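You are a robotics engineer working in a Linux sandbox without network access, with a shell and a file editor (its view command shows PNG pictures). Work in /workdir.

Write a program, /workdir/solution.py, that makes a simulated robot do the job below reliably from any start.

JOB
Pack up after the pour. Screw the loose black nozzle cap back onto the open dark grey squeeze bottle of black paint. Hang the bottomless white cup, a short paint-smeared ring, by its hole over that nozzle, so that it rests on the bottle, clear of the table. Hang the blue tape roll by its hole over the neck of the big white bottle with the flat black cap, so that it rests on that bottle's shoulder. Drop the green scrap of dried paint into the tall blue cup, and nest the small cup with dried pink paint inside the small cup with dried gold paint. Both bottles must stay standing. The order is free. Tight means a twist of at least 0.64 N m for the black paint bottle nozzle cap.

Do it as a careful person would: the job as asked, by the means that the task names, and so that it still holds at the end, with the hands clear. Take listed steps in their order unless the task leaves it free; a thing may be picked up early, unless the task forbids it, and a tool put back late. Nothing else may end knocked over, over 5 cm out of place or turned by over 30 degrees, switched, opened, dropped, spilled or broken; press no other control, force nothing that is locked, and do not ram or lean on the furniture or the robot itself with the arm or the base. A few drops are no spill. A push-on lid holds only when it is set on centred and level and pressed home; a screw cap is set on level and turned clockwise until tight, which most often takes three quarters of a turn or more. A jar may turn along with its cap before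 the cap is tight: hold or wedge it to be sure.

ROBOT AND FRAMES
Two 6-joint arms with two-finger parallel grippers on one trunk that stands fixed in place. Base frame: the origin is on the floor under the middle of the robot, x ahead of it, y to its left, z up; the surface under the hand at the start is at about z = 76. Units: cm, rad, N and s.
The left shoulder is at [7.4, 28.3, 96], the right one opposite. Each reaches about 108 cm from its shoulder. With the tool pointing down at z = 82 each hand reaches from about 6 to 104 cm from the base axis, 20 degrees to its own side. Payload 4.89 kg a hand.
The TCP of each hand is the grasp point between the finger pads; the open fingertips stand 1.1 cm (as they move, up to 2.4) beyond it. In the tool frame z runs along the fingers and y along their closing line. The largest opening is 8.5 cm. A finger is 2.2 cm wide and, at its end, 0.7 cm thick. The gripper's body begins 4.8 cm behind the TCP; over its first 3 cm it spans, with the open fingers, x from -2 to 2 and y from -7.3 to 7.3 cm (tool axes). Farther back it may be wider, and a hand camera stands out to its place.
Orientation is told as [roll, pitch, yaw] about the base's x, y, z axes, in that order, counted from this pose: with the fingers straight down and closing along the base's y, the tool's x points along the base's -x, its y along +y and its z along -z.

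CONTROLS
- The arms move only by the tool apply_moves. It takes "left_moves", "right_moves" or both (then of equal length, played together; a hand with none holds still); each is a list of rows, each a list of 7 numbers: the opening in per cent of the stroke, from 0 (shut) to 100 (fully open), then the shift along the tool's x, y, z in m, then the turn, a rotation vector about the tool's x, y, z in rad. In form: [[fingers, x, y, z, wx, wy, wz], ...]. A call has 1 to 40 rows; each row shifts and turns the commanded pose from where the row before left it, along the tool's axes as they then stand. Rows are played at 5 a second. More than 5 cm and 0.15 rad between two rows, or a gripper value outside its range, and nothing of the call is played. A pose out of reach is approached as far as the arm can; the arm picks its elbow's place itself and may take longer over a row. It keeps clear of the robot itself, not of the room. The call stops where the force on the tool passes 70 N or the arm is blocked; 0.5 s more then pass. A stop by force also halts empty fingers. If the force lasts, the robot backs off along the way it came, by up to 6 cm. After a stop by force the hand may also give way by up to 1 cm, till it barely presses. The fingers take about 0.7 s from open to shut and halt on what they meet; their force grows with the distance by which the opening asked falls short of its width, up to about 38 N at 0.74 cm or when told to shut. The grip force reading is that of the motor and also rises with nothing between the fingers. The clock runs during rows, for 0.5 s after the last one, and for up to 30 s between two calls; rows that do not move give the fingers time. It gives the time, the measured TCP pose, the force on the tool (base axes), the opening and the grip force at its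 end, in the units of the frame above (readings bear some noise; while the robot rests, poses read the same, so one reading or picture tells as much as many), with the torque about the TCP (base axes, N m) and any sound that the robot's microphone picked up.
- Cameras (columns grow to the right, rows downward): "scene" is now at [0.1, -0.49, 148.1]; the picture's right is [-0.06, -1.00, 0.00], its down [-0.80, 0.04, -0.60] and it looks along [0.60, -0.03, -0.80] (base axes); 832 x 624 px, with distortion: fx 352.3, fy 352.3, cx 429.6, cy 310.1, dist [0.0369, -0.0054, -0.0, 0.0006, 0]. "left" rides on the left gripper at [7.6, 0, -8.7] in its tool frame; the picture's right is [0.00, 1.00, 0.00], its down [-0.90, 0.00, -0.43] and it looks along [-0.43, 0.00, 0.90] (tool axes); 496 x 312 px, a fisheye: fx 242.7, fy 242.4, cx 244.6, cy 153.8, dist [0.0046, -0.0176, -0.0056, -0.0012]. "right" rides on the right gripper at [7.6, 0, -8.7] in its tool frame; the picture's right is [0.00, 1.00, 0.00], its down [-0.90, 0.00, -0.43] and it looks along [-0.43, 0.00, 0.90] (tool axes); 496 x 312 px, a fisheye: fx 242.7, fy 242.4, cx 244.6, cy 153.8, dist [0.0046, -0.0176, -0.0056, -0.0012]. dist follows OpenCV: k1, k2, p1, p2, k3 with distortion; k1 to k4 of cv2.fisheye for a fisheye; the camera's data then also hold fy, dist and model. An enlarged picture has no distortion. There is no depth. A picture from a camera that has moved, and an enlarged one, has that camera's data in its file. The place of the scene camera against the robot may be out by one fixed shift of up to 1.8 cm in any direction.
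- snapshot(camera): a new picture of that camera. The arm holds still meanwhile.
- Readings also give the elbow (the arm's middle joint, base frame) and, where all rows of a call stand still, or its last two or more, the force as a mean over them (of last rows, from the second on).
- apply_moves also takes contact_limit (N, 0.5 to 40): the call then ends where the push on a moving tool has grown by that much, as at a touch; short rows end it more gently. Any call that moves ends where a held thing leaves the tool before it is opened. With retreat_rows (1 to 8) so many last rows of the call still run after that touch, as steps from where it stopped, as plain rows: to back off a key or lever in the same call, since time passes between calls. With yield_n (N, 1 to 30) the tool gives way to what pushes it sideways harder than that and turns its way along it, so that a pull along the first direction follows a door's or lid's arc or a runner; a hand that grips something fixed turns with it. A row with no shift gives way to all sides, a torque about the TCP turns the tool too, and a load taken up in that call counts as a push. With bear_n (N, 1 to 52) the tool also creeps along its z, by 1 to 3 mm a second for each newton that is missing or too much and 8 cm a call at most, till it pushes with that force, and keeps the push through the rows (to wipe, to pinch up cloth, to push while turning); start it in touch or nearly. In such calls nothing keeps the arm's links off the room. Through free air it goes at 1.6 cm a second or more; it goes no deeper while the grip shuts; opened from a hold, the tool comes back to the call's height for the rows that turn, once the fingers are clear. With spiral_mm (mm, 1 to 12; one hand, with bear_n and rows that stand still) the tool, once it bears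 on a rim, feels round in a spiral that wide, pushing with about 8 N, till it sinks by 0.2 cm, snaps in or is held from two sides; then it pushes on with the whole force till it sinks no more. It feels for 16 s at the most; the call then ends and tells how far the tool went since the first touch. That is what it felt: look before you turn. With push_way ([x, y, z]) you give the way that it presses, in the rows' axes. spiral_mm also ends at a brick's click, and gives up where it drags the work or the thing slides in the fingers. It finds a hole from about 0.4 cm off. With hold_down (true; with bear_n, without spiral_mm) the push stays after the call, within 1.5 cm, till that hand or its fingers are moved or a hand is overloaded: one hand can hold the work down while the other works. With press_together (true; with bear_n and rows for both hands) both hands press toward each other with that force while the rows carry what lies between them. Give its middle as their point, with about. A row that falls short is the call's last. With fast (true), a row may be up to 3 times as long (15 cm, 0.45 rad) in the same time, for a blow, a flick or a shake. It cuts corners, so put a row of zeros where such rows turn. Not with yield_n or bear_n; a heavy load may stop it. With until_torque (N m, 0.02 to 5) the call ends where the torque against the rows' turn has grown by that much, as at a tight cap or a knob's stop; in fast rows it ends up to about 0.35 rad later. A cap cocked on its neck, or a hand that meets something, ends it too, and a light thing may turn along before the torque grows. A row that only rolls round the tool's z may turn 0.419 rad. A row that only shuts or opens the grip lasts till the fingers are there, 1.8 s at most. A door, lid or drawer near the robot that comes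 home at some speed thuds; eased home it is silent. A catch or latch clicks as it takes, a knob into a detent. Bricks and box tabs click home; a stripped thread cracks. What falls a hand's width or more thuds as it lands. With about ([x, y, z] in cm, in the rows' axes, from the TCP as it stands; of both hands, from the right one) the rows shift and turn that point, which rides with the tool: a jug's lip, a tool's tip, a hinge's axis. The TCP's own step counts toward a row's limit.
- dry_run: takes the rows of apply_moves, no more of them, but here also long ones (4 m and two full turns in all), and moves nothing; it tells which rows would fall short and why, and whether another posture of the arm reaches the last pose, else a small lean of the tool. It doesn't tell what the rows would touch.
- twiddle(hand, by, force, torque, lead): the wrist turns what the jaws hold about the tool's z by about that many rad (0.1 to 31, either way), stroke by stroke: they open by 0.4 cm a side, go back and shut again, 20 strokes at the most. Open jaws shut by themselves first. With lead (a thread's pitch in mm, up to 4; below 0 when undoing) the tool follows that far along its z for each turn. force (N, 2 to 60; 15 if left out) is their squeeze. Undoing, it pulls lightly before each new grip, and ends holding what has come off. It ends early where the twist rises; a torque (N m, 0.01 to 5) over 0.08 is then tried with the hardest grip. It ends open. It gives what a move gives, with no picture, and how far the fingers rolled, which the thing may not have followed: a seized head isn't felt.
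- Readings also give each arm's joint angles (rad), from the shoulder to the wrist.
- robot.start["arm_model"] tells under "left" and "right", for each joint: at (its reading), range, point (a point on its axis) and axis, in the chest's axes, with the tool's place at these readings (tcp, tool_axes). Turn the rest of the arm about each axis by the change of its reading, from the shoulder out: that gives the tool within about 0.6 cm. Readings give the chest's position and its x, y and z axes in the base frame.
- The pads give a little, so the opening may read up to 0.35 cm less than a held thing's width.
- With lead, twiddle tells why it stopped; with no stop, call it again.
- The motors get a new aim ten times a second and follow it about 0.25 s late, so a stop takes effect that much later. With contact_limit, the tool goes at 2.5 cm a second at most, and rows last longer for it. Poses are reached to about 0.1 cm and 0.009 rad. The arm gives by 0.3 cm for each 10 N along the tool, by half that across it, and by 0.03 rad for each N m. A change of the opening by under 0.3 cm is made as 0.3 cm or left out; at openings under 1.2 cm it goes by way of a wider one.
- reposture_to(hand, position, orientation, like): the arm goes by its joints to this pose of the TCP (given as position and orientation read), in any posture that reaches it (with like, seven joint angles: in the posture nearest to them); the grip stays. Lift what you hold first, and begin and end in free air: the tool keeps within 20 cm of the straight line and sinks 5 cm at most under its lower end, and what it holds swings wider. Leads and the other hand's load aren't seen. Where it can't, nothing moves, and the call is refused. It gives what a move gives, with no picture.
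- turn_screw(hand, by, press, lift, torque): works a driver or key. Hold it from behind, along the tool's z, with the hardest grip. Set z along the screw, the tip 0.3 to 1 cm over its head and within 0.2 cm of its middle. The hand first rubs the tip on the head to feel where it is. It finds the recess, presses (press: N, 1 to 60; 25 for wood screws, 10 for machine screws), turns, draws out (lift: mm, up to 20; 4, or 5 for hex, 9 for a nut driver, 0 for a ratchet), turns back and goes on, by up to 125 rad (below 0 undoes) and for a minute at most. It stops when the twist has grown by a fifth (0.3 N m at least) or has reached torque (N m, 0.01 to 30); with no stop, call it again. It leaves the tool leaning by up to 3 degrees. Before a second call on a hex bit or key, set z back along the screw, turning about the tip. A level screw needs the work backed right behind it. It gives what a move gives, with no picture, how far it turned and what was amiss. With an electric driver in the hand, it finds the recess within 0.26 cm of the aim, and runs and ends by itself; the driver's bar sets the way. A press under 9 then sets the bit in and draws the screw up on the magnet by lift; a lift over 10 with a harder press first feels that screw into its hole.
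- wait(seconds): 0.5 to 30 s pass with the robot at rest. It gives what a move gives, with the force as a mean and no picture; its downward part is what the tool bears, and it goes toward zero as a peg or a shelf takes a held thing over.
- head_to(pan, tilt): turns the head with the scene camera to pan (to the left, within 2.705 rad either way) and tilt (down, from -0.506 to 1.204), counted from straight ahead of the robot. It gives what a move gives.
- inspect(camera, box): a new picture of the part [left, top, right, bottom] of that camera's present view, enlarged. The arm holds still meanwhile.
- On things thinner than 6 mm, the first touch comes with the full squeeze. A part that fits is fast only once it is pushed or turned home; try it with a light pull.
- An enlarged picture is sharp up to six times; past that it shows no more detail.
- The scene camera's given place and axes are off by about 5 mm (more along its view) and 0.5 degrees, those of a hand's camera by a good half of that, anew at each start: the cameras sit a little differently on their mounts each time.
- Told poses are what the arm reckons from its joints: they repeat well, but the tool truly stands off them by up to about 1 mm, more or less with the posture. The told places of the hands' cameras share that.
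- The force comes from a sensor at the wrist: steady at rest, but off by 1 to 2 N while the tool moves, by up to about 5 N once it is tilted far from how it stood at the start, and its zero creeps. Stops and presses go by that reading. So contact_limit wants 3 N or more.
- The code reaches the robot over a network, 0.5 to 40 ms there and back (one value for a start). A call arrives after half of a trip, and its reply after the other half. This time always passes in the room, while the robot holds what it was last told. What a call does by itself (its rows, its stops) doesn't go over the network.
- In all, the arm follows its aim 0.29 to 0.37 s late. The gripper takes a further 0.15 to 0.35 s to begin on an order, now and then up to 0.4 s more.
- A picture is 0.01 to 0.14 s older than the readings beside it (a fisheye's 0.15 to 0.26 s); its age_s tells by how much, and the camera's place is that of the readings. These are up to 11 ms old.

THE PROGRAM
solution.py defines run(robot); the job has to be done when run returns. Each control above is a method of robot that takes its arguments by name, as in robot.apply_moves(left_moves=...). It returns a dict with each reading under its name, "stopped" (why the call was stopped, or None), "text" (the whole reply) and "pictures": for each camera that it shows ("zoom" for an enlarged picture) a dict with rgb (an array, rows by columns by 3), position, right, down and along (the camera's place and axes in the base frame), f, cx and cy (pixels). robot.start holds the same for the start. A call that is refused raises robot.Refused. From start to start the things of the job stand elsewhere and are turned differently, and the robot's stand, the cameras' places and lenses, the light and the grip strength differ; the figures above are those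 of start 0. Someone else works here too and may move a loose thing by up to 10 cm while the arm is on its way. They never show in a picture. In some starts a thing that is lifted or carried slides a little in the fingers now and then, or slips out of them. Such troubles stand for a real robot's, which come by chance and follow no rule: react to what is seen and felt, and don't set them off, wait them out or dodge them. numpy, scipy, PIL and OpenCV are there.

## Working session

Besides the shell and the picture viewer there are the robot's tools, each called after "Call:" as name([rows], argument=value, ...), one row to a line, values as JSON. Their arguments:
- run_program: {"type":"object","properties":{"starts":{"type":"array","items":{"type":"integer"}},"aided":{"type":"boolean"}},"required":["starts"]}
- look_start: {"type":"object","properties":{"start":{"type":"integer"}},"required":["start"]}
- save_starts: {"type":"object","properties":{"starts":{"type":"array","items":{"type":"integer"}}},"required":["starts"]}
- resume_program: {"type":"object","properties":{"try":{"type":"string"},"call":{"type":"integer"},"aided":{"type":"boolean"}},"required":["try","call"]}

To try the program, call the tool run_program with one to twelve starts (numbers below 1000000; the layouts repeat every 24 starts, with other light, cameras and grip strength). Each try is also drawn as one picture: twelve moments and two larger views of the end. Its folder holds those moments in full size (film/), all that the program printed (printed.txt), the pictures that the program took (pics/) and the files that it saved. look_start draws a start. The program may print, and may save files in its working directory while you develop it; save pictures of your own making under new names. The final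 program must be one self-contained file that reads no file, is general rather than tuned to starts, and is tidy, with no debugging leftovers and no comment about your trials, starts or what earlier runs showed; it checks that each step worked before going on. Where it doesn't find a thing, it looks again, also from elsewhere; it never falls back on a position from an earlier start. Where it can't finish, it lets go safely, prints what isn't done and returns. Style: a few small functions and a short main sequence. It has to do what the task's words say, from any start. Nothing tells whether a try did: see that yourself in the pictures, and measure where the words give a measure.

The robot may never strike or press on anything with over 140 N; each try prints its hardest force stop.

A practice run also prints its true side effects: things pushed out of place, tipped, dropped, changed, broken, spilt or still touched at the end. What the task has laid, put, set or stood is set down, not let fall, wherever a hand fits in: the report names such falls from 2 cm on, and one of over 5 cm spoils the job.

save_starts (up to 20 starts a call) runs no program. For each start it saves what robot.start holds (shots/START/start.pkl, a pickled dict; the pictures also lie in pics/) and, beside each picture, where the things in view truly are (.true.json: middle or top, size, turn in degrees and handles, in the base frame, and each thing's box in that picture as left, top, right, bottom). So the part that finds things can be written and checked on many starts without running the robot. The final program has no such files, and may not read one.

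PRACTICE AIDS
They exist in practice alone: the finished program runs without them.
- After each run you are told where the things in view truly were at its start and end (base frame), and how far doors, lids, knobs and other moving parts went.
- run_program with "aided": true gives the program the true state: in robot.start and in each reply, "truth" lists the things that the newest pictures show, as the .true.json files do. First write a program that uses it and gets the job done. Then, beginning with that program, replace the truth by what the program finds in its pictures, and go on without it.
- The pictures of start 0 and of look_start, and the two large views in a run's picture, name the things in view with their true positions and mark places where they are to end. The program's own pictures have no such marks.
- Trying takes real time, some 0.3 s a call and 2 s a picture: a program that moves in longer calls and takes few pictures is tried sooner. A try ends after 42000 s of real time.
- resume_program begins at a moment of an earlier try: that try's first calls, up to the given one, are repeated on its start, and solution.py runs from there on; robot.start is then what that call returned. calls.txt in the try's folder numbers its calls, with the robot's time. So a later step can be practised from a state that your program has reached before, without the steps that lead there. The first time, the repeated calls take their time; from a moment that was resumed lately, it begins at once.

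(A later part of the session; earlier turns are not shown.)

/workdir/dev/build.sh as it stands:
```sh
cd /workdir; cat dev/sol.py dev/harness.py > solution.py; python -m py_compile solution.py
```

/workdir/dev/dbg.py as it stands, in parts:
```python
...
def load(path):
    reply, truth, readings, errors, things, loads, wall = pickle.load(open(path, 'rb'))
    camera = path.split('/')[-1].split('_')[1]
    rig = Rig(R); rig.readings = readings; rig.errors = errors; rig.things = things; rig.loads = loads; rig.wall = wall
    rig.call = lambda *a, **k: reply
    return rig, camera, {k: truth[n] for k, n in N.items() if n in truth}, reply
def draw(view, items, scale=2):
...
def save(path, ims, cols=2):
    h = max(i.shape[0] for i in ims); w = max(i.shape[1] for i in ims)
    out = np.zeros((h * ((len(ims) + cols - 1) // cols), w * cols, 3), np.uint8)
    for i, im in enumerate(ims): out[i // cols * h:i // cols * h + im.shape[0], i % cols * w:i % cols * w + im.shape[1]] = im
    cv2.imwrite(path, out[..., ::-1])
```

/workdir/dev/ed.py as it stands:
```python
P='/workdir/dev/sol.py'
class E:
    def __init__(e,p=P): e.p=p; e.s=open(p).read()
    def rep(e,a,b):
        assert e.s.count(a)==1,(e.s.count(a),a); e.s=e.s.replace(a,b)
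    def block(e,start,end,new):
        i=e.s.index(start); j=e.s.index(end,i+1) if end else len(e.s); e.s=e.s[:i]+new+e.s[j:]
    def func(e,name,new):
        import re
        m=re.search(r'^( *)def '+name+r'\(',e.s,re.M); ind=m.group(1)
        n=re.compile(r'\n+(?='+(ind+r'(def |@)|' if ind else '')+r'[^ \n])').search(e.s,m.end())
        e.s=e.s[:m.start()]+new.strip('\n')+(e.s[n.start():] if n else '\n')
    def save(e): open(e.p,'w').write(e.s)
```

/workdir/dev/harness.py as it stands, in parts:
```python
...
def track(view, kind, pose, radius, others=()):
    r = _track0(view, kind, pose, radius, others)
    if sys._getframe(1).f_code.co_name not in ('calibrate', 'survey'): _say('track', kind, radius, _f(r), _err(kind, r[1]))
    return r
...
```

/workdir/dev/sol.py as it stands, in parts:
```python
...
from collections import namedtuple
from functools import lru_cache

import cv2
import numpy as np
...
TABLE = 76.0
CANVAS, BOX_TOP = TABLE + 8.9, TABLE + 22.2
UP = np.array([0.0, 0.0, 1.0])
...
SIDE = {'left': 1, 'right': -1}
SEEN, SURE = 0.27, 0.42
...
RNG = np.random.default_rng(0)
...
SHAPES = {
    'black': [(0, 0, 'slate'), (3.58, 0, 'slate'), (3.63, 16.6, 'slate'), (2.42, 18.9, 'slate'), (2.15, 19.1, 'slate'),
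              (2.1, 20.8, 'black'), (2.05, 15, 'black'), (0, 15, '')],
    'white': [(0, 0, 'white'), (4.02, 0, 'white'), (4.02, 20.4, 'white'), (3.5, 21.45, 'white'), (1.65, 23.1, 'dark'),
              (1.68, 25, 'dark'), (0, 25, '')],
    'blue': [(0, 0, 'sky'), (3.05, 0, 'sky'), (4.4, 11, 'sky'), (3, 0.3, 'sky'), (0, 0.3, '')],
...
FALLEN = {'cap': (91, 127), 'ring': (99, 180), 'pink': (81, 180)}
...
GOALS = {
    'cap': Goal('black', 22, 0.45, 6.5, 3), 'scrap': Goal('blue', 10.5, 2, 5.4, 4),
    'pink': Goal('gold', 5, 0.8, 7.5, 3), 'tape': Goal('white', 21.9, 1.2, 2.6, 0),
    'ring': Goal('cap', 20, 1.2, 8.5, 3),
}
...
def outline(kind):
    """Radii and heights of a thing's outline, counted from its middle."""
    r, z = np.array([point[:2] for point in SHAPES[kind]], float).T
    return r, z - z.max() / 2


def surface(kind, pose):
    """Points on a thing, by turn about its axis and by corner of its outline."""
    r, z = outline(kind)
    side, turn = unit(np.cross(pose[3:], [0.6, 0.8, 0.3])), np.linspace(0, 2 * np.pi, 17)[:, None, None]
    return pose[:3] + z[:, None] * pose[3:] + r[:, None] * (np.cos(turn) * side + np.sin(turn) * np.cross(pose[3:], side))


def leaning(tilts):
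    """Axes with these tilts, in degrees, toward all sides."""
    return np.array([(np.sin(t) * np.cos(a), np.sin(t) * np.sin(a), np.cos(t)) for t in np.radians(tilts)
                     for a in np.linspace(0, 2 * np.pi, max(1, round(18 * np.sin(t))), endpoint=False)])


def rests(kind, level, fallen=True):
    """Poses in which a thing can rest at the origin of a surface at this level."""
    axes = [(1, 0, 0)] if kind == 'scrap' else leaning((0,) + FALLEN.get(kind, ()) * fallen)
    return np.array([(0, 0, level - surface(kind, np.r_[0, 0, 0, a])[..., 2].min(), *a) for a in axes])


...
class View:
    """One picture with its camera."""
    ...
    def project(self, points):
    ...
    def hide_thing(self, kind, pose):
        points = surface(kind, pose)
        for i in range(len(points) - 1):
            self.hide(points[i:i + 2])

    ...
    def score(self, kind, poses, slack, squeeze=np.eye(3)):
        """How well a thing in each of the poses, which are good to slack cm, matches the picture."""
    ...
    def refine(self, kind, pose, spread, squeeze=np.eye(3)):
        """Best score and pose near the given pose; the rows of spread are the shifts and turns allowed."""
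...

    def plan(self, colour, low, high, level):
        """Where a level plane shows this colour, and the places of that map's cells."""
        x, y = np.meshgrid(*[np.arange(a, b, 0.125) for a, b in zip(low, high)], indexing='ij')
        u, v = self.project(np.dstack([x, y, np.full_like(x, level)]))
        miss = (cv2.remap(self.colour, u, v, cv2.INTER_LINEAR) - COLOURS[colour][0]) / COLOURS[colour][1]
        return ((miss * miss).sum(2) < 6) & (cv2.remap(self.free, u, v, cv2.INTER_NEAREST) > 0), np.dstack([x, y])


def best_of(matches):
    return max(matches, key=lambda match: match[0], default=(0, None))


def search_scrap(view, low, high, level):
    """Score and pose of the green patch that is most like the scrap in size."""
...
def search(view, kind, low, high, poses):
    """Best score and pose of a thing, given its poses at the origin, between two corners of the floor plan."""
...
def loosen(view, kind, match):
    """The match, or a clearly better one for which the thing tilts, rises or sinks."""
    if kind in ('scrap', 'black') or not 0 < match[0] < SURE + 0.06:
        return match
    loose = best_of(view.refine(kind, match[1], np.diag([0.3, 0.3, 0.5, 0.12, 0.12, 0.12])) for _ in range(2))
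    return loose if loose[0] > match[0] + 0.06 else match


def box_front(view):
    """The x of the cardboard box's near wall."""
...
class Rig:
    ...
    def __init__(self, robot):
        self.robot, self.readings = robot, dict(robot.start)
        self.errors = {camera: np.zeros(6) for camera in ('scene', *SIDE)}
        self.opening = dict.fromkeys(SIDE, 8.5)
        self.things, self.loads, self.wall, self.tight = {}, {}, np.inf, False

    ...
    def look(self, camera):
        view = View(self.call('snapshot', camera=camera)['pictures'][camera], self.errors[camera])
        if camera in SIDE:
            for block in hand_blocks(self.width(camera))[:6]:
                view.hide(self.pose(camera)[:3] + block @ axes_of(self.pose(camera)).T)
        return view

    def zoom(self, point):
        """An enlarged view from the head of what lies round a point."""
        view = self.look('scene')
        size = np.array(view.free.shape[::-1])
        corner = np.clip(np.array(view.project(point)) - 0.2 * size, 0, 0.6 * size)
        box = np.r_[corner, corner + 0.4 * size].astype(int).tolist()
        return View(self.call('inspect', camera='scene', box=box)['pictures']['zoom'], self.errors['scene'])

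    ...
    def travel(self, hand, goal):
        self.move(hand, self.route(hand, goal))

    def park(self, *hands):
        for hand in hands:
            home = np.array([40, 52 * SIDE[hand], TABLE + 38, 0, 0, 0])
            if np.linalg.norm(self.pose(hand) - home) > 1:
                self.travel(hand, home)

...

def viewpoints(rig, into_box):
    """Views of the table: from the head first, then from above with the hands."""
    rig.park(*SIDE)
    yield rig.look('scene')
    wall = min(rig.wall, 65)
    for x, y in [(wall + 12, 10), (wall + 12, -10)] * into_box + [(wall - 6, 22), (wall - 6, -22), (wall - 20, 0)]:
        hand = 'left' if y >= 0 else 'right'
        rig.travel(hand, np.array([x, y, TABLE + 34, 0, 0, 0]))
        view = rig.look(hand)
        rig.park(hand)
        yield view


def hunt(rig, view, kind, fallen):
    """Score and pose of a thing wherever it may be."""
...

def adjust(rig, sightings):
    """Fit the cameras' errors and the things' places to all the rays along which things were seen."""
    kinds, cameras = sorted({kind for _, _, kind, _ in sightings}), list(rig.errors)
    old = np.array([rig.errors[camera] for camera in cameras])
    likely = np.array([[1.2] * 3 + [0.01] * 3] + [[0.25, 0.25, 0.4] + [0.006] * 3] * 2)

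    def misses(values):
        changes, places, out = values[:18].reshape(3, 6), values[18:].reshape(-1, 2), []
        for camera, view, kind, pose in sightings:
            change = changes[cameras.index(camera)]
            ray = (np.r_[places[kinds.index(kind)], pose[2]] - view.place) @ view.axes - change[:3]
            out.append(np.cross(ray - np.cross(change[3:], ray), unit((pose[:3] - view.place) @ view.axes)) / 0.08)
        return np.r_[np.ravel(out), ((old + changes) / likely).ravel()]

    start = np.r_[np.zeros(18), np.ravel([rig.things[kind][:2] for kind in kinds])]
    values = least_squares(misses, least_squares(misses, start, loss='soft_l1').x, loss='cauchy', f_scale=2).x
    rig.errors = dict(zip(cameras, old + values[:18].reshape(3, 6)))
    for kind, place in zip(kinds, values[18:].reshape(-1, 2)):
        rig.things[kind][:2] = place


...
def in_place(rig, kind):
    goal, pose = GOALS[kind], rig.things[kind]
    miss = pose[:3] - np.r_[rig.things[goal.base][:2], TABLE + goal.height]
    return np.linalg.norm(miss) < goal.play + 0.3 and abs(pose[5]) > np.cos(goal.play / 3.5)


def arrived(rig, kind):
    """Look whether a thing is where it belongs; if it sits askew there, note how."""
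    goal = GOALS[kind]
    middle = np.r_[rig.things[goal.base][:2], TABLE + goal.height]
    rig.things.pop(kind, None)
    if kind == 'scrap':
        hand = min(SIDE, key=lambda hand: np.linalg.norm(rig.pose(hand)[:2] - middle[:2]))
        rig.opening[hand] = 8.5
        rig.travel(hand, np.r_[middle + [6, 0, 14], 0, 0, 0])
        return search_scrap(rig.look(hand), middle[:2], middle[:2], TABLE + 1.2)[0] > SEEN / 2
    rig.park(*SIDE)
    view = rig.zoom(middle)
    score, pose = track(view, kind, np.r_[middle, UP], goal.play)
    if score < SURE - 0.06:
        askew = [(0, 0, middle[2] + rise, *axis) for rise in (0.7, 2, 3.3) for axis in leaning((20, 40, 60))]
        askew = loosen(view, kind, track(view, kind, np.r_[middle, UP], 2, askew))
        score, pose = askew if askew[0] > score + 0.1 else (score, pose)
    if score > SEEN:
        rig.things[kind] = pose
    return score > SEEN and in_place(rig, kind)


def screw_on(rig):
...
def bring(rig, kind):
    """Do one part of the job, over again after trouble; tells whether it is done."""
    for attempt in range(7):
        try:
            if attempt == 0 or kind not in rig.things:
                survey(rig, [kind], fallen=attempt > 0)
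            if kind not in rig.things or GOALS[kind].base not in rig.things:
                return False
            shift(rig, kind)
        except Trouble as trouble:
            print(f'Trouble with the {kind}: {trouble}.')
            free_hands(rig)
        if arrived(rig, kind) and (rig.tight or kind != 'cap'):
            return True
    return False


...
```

View /tmp/o.png

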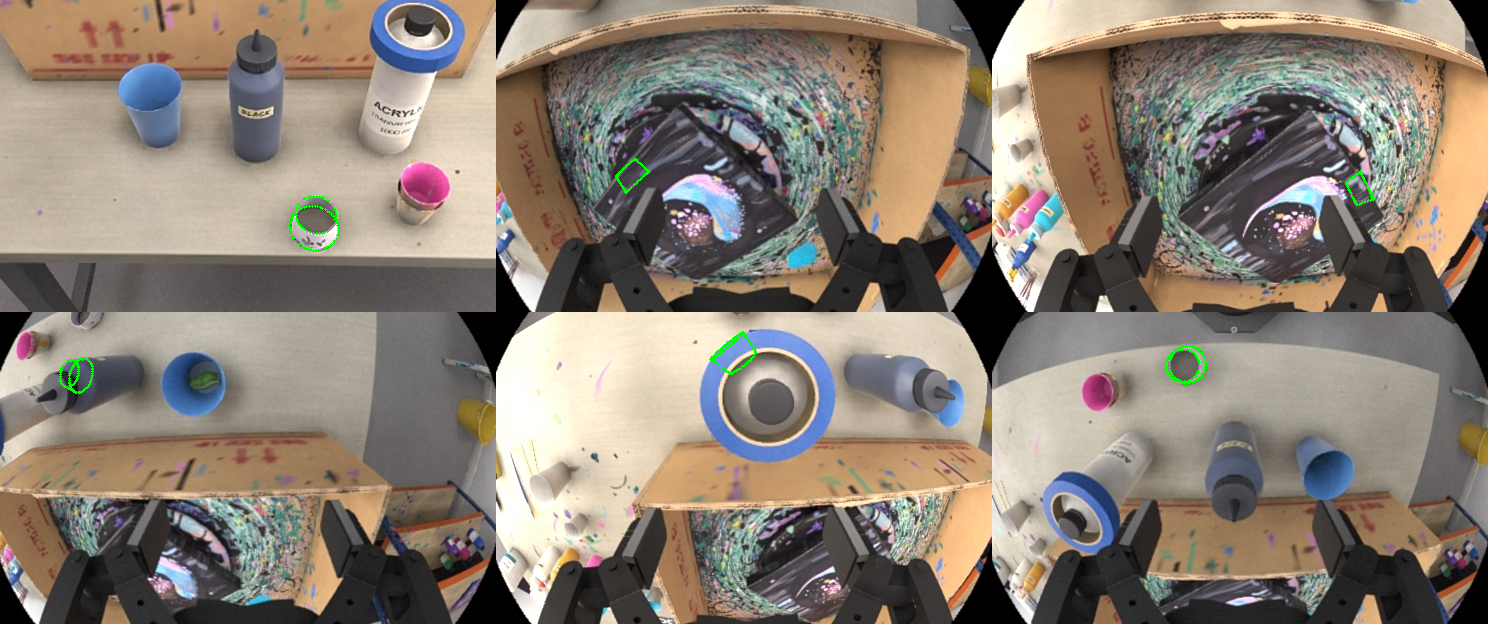

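```bash
cd /workdir && cat > /tmp/a.py <<'EOF'
import sys; sys.path.insert(0,'/workdir/dev')
from dbg import *
for f in ['runs/016_start4/c231_right_viewpoints.pkl','runs/016_start4/c222_left_viewpoints.pkl']:
    rig,cam,T,_=load(f); v=rig.look(cam)
    for k,p in rig.things.items():
        if k!='ring': v.hide_thing(k,p)
    s,p=hunt(rig,v,'ring',True); print(f,s,p.round(2), v.score('ring',p[None],0.03))
    m0=View.match
    def m(self,points,count,colours,edges):
        u,w=self.project(points); print(count,len(colours),u[0,2*count::6].round(),w[0,2*count::6].round(), cv2.remap(self.free,u,w,0)[0].mean()); print(cv2.remap(self.colour,u,w,0)[0,2*count::8].round(2)); return m0(self,points,count,colours,edges)
    View.match=m; v.score('ring',p[None],0.03); View.match=m0
    print(v.project(p[:3]), rig.things.get('tape'))
EOF
python /tmp/a.py
```

```text
runs/016_start4/c231_right_viewpoints.pkl 0.32151171565055847 [ 98.76 -14.26  87.88   0.52  -0.84  -0.16] [0.32151172]
99 55 [295. 291. 288. 286. 284. 281. 278. 278. 274. 271.] [296. 285. 287. 289. 289. 289. 284. 303. 295. 297.] 0.26877472
[[ 0.    0.09 -0.1 ]
 [ 0.05  0.05 -0.17]
 [ 0.07  0.06 -0.38]
 [ 0.05  0.06 -0.56]
 [-0.15 -0.07 -0.43]
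 [-0.05 -0.08 -0.23]
 [-0.15 -0.11 -0.4 ]]
(np.float32(281.97452), np.float32(292.33118)) [ 51.92860643 -19.93977478  97.9          0.           0.
   1.        ]
runs/016_start4/c222_left_viewpoints.pkl 0.39856281876564026 [ 90.06 -12.24  79.47  -0.78  -0.61  -0.16] [0.39856282]
95 61 [130. 129. 128. 127. 126. 128. 131. 134. 137. 140. 129.] [191. 190. 189. 187. 186. 182. 176. 171. 166. 160. 167.] 1.0
[[ 0.03  0.11 -0.47]
 [ 0.    0.12 -0.52]
 [ 0.03  0.12 -0.58]
 [ 0.01  0.07 -0.7 ]
 [ 0.02  0.08 -0.65]
 [ 0.03  0.04 -0.76]
 [ 0.03  0.07 -0.84]
 [ 0.06  0.09 -0.84]]
(np.float32(135.09933), np.float32(174.5289)) [ 51.92860643 -19.93977478  97.9          0.           0.
   1.        ]
```

```bash
cd /workdir && cat > /tmp/a.py <<'EOF'
import sys; sys.path.insert(0,'/workdir/dev')
from dbg import *
f='runs/016_start4/c231_right_viewpoints.pkl'
rig,cam,T,_=load(f); v=rig.look(cam)
for k,p in rig.things.items():
    if k!='ring': v.hide_thing(k,p)
for i in range(4):
    s,p=search(v,'ring',(40,-30),(55,-5),rests('ring',TABLE)); print(s,p.round(2))
m0=View.match
def m(self,points,count,colours,edges):
    u,w=self.project(points); print(count,len(colours), cv2.remap(self.free,u,w,0)[0,:count].mean(),cv2.remap(self.free,u,w,0)[0,2*count:].mean()); print(cv2.remap(self.colour,u,w,0)[0,2*count::8].round(2)); return m0(self,points,count,colours,edges)
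View.match=m; v.score('ring',p[None],0.03); View.match=m0
im=draw(v,[('ring',p,(0,255,0))],2); im[cv2.resize(v.free,None,fx=2,fy=2)<.5]//=2
save('/tmp/o.png',[im],1)
EOF
python /tmp/a.py
```

```text
0.3551839590072632 [ 45.71 -17.16  79.01   0.98  -0.16  -0.16]
0.37122854590415955 [ 45.8  -17.36  79.01   0.98  -0.08  -0.16]
0.3778732120990753 [ 4.577e+01 -1.776e+01  7.901e+01  9.900e-01 -5.000e-02 -1.600e-01]
0.38693708181381226 [ 50.24 -25.23  78.99   0.53   0.84  -0.16]
93 60 0.40860215 0.05
[[-0.02  0.1  -0.05]
 [-0.17  0.31 -0.3 ]
 [-0.23  0.37 -0.29]
 [-0.23  0.38 -0.26]
 [-0.23  0.38 -0.29]
 [-0.19  0.35 -0.32]
 [ 0.06 -0.16  0.07]
 [ 0.07 -0.06 -0.81]]
```

View /tmp/o.png

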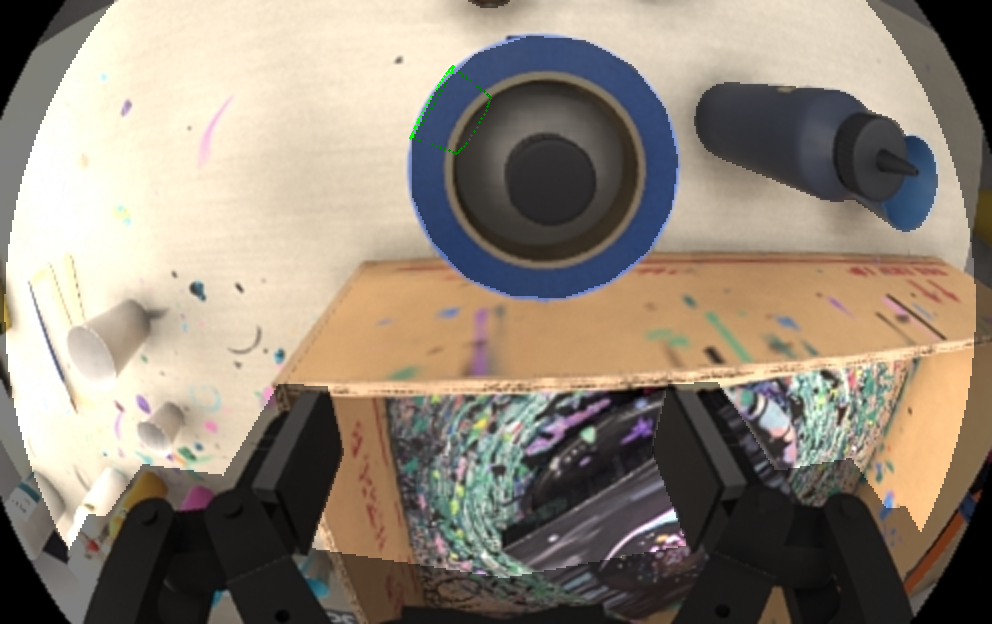

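```bash
cd /workdir && cat > /tmp/edit.py <<'EOF'
import sys; sys.path.insert(0,'/workdir/dev')
from ed import E
e=E()
e.rep("""        miss, free = np.minimum(((miss / colours[:, 1]) ** 2).sum(2), 8), free[:, 2 * count:]
        return edge * np.exp(-np.maximum(((miss * free).sum(1) + 8) / (free.sum(1) + 1) - 2.5, 0) / 2)""",
"""        miss, free = np.minimum(((miss / colours[:, 1]) ** 2).sum(2), 8), free[:, 2 * count:]
        miss = ((miss * free + 0.8 * (1 - free)).sum(1) + 8) / ((0.9 * free + 0.1).sum(1) + 1)
        return edge * np.exp(-np.maximum(miss - 2.5, 0) / 2)""")
e.save()
EOF
python /tmp/edit.py; cat > dev/t_false.py <<'EOF'
import sys; sys.path.insert(0,'/workdir/dev')
from dbg import *
import time
kinds=sys.argv[1].split(',')
fs=sorted(glob.glob('runs/016_start[1-6]/c*viewpoints.pkl'))
fs=[f for i,f in enumerate(fs) if 'scene' not in f or i%5==1]+sorted(glob.glob('runs/016_start[1-6]/c00[79]_left_calibrate.pkl'))[::2]
for kind in kinds:
    out=[]; t0=time.time()
    for f in fs:
        rig,cam,T,_=load(f); v=rig.look(cam)
        if not np.isfinite(rig.wall): continue
        for k,t in T.items():
            if t['tilt']<5: v.hide_thing(k,np.r_[t['centre'],UP if k!='scrap' else (1,0,0)])
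        for k,p in rig.things.items(): v.hide_thing(k,p)
        s,p=hunt(rig,v,kind,True); out.append((round(float(s),2),f[9:-12],None if p is None else p.round(1).tolist()))
    out.sort(reverse=True); print(kind,len(out),round((time.time()-t0)/len(out),1),'s',[o[0] for o in out]); [print('   ',o) for o in out[:4]]
EOF
python dev/t_false.py ring,tape > /tmp/p.txt & python dev/t_false.py cap,pink > /tmp/r.txt; wait; cat /tmp/p.txt /tmp/r.txt
```

```text
ring 18 2.6 s [0.42, 0.41, 0.4, 0.4, 0.38, 0.37, 0.37, 0.36, 0.36, 0.33, 0.31, 0.31, 0.3, 0.3, 0.29, 0.28, 0.23, 0.17]
    (0.42, 'start1/c007_left_c', [95.6, 9.5, 87.9, 0.1, 1.0, -0.2])
    (0.41, 'start6/c007_left_c', [84.3, 4.9, 87.9, 0.2, 1.0, -0.2])
    (0.4, 'start4/c222_left_vi', [90.0, -12.2, 79.5, -0.8, -0.6, -0.2])
    (0.4, 'start2/c007_left_c', [88.0, 1.4, 87.9, 0.1, -1.0, -0.2])
tape 18 0.2 s [0.16, 0.05, 0.04, 0.04, 0.04, 0.04, 0.04, 0.03, 0.03, 0.02, 0.0, 0.0, 0.0, 0.0, 0.0, 0.0, 0.0, 0.0]
    (0.16, 'start6/c007_left_c', [43.1, 26.5, 77.2, 0.0, 0.0, 1.0])
    (0.05, 'start4/c225_right_vi', [55.8, 16.2, 77.2, 0.0, 0.0, 1.0])
    (0.04, 'start6/c020_scene_vi', [34.8, -24.9, 77.2, 0.0, 0.0, 1.0])
    (0.04, 'start5/c081_scene_vi', [34.8, -24.9, 77.2, 0.0, 0.0, 1.0])
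cap 18 3.6 s [0.68, 0.57, 0.57, 0.55, 0.53, 0.51, 0.49, 0.49, 0.48, 0.48, 0.46, 0.44, 0.33, 0.32, 0.19, 0.18, 0.13, 0.09]
    (0.68, 'start6/c007_left_c', [20.6, -17.8, 78.5, -0.9, 0.4, -0.0])
    (0.57, 'start5/c007_left_c', [16.9, -8.2, 77.5, 0.8, -0.0, -0.6])
    (0.57, 'start3/c007_left_c', [17.3, -1.9, 77.5, 0.8, -0.0, -0.6])
    (0.55, 'start2/c007_left_c', [22.8, 4.5, 78.5, -0.4, 0.9, -0.0])
pink 18 1.3 s [0.39, 0.39, 0.38, 0.38, 0.37, 0.37, 0.37, 0.36, 0.36, 0.35, 0.35, 0.35, 0.34, 0.33, 0.32, 0.32, 0.3, 0.29]
    (0.39, 'start5/c007_left_c', [20.1, -24.4, 78.6, -0.1, -1.0, 0.2])
    (0.39, 'start4/c163_scene_vi', [27.1, 36.0, 78.6, -0.7, 0.7, 0.2])
    (0.38, 'start4/c222_left_vi', [55.6, 48.1, 78.6, -1.0, 0.0, 0.2])
    (0.38, 'start3/c007_left_c', [20.5, -17.7, 78.6, -0.1, -1.0, 0.2])
```

```bash
cd /workdir && cat > /tmp/edit.py <<'EOF'
import sys; sys.path.insert(0,'/workdir/dev')
from ed import E
e=E()
e.rep('''    def plan(self, colour, low, high, level):''','''    def unchanged(self, earlier):
        """The pixels that show, with all around them, the same bare background as an earlier view."""
        change = cv2.GaussianBlur(self.log - earlier.log, None, 1.5)
        same = np.abs(change - np.median(change, (0, 1))).max(2) < 0.15
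        return cv2.erode(same * self.free * earlier.free, np.ones((13, 13)))

    def plan(self, colour, low, high, level):''')
e.func('search','''
def search(view, kind, low, high, poses, possible=None):
    """Best score and pose of a thing, given its poses at the origin, between two corners of the floor plan."""
    if kind == 'scrap':
        return search_scrap(view, low, high, poses[0, 2])
    step = outline(kind)[0].max() / 3
    x, y = np.meshgrid(*[np.arange(a, b + step, step) for a, b in zip(low, high)])
    poses = (np.c_[x.ravel(), y.ravel(), np.zeros((x.size, 4))][:, None] + poses).reshape(-1, 6)
    poses = poses[possible(poses[:, :3]) | (np.arange(len(poses)) == 0)] if possible else poses
    scores = np.concatenate([view.score(kind, part, step) for part in np.array_split(poses, len(poses) // 4000 + 1)])
    poses = np.repeat(poses[np.argsort(-scores)[:150]], 10, 0)
    poses[:, :2] += RNG.uniform(-step / 2, step / 2, (len(poses), 2))
    scores, matches = view.score(kind, poses, step / 3), []
    while len(matches) < 4 and scores.max() > max(0.6 * best_of(matches)[0], 0.03):
        pose = poses[scores.argmax()]
        matches.append(view.refine(kind, pose, np.diag([step / 3, step / 3, 0, 0, 0, 0.15])))
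        scores[np.linalg.norm((poses - pose) * [1, 1, 1, 3, 3, 3], axis=1) < 2] = 0
    return best_of(matches)
''')
e.block('def viewpoints(rig','def adjust(rig','''def overview(rig):
    """A view from the head with the known things left out; notes which of them have been moved."""
    rig.park(*SIDE)
    view = rig.look('scene')
    rig.wall = box_front(view)
    for kind in filter(rig.things.__contains__, SHAPES):
        if track(view, kind, rig.things[kind], 1)[0] < SEEN / 2:
            score, pose = track(view, kind, rig.things[kind], 11)
            if score > SURE:
                rig.things[kind] = pose
        view.hide_thing(kind, rig.things[kind])
    return view


def close_views(rig, into_box):
    """Views of the table from above, taken with the hands, with the known things left out."""
    for x, y in [(12, 10), (12, -10)] * into_box + [(-6, 22), (-6, -22), (-20, 0)]:
        hand = 'left' if y >= 0 else 'right'
        rig.travel(hand, np.array([rig.wall + x, y, TABLE + 34, 0, 0, 0]))
        view = rig.look(hand)
        rig.park(hand)
        for kind, pose in rig.things.items():
            view.hide_thing(kind, pose)
        yield view


def open_places(rig, view):
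    """A test for places where a lost thing may lie: changed since the backdrop was taken, or hidden from the head."""
    bare = view.unchanged(rig.backdrop)

    def possible(places):
        u, v = np.int32(view.project(places))
        way = places - view.place
        walled = (places[:, 0] > rig.wall) & (view.place[2] + way[:, 2] / way[:, 0] * (rig.wall - view.place[0]) < BOX_TOP + 1)
        return walled | (bare[v.clip(0, len(bare) - 1), u.clip(0, bare.shape[1] - 1)] == 0)
    return possible


def hunt(rig, view, kind, possible):
    """Score and pose of a thing: standing anywhere or, given a test of places, also fallen there."""
    fallen = possible is not None
    areas = [((12, -62), (rig.wall - 2, 62), TABLE)] if fallen or kind != 'ring' else []
    if kind == 'ring':
        areas.append(((rig.wall + 12, -30), (rig.wall + 52, 40), CANVAS))
        areas += [((rig.wall + 3, -35), (rig.wall + 35, 45), TABLE + 0.5)] * fallen
    return best_of(search(view, kind, low, high, rests(kind, level, fallen), possible) for low, high, level in areas)


def survey(rig, wanted, lost=False):
    """Find the wanted things: from the head and, while one is in doubt, from above with the hands."""
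    scores = dict.fromkeys(wanted, SEEN)
    for kind in wanted:
        rig.things.pop(kind, None)
    first = overview(rig)
    possible = open_places(rig, first) if lost else None
    rig.backdrop = rig.backdrop if lost else first
    for view in chain([first], close_views(rig, 'ring' in wanted)):
        for kind in wanted:
            if scores[kind] < SURE:
                score, pose = hunt(rig, view, kind, possible)
                if score > scores[kind]:
                    scores[kind], rig.things[kind] = score + 0.05, pose
                    view.hide_thing(kind, pose)
        if min(scores.values()) >= SURE:
            return


def relocate(rig, view, kind):
    """Score and pose of a thing where it was last seen, or as far from there as someone may have moved it."""
    pose = rig.things[kind]
    if kind in FALLEN and pose[5] < 0.97:
        return track(view, kind, pose, 1.5, rests(kind, surface(kind, pose)[..., 2].min()))
    match = track(view, kind, pose, 1)
    if match[0] > SURE:
        return match
    for other, place in rig.things.items():
        if np.linalg.norm(place[:2] - pose[:2]) > 4:
            view.hide_thing(other, place)
    moved = track(view, kind, pose, 11)
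    return moved if moved[0] > max(match[0] + 0.03, SURE - 0.06) else match


''')
e.rep("from functools import lru_cache\n","from functools import lru_cache\nfrom itertools import chain\n")
e.rep("self.things, self.loads, self.wall, self.tight = {}, {}, np.inf, False","self.things, self.loads = {}, {}\n        self.wall, self.backdrop, self.tight = np.inf, None, False")
e.rep('''    def zoom(self, point):
        """An enlarged view from the head of what lies round a point."""
        view = self.look('scene')
''','''    def zoom(self, view, point):
        """An enlarged view from the head of what lies round a point."""
''')
e.func('arrived','''
def arrived(rig, kind):
    """Look whether a thing is where it belongs; if it sits askew there, note how."""
    goal = GOALS[kind]
    rig.things.pop(kind, None)
    view = overview(rig)
    middle = np.r_[rig.things[goal.base][:2], TABLE + goal.height]
    if kind == 'scrap':
        hand = 'left' if middle[1] > 0 else 'right'
        rig.opening[hand] = 8.5
        rig.travel(hand, np.r_[middle + [6, 0, 14], 0, 0, 0])
        return search_scrap(rig.look(hand), middle[:2], middle[:2], TABLE + 1.2)[0] > SEEN / 2
    view = rig.zoom(view, middle)
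    score, pose = track(view, kind, np.r_[middle, UP], goal.play)
    if score < SURE - 0.06:
        askew = [(0, 0, middle[2] + rise, *axis) for rise in (0.7, 2, 3.3) for axis in leaning((20, 40, 60))]
        askew = loosen(view, kind, track(view, kind, np.r_[middle, UP], 2, askew))
        score, pose = askew if askew[0] > score + 0.1 else (score, pose)
    if score > SEEN:
        rig.things[kind] = pose
    return score > SEEN and in_place(rig, kind)
''')
e.rep("survey(rig, [kind], fallen=attempt > 0)","survey(rig, [kind], lost=attempt > 0)")
e.save()
h=E('/workdir/dev/harness.py')
h.rep("not in ('calibrate', 'survey')","not in ('calibrate', 'overview')")
h.save()
EOF
python /tmp/edit.py; sh dev/build.sh; cat > /tmp/a.py <<'EOF'
import sys; sys.path.insert(0,'/workdir/dev')
from dbg import *
ims=[]
for st in (4,1):
    fs=sorted(glob.glob(f'runs/016_start{st}/c*scene_viewpoints.pkl'))
    rig,cam,T,_=load(fs[-2]); a=rig.look(cam)
    rig,cam,T,_=load(fs[-1]); b=rig.look(cam)
    ch=cv2.GaussianBlur(b.log-a.log,None,1.5); d=np.abs(ch-np.median(ch,(0,1))).max(2); print(np.median(ch,(0,1)),np.percentile(d,[50,90,97,99]))
    m=b.unchanged(a); im=b.picture['rgb'].copy(); im[m>0]//=3; ims.append(im)
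save('/tmp/o.png',ims,2)
EOF
python /tmp/a.py
```

```text
[-2.0944912e-05 -7.2512477e-05 -9.1632988e-05] [0.00343244 0.01152532 0.03657552 0.13192252]
[-0.00010804 -0.00022229 -0.00018504] [0.00896861 0.02429368 0.04598471 0.13615652]
```

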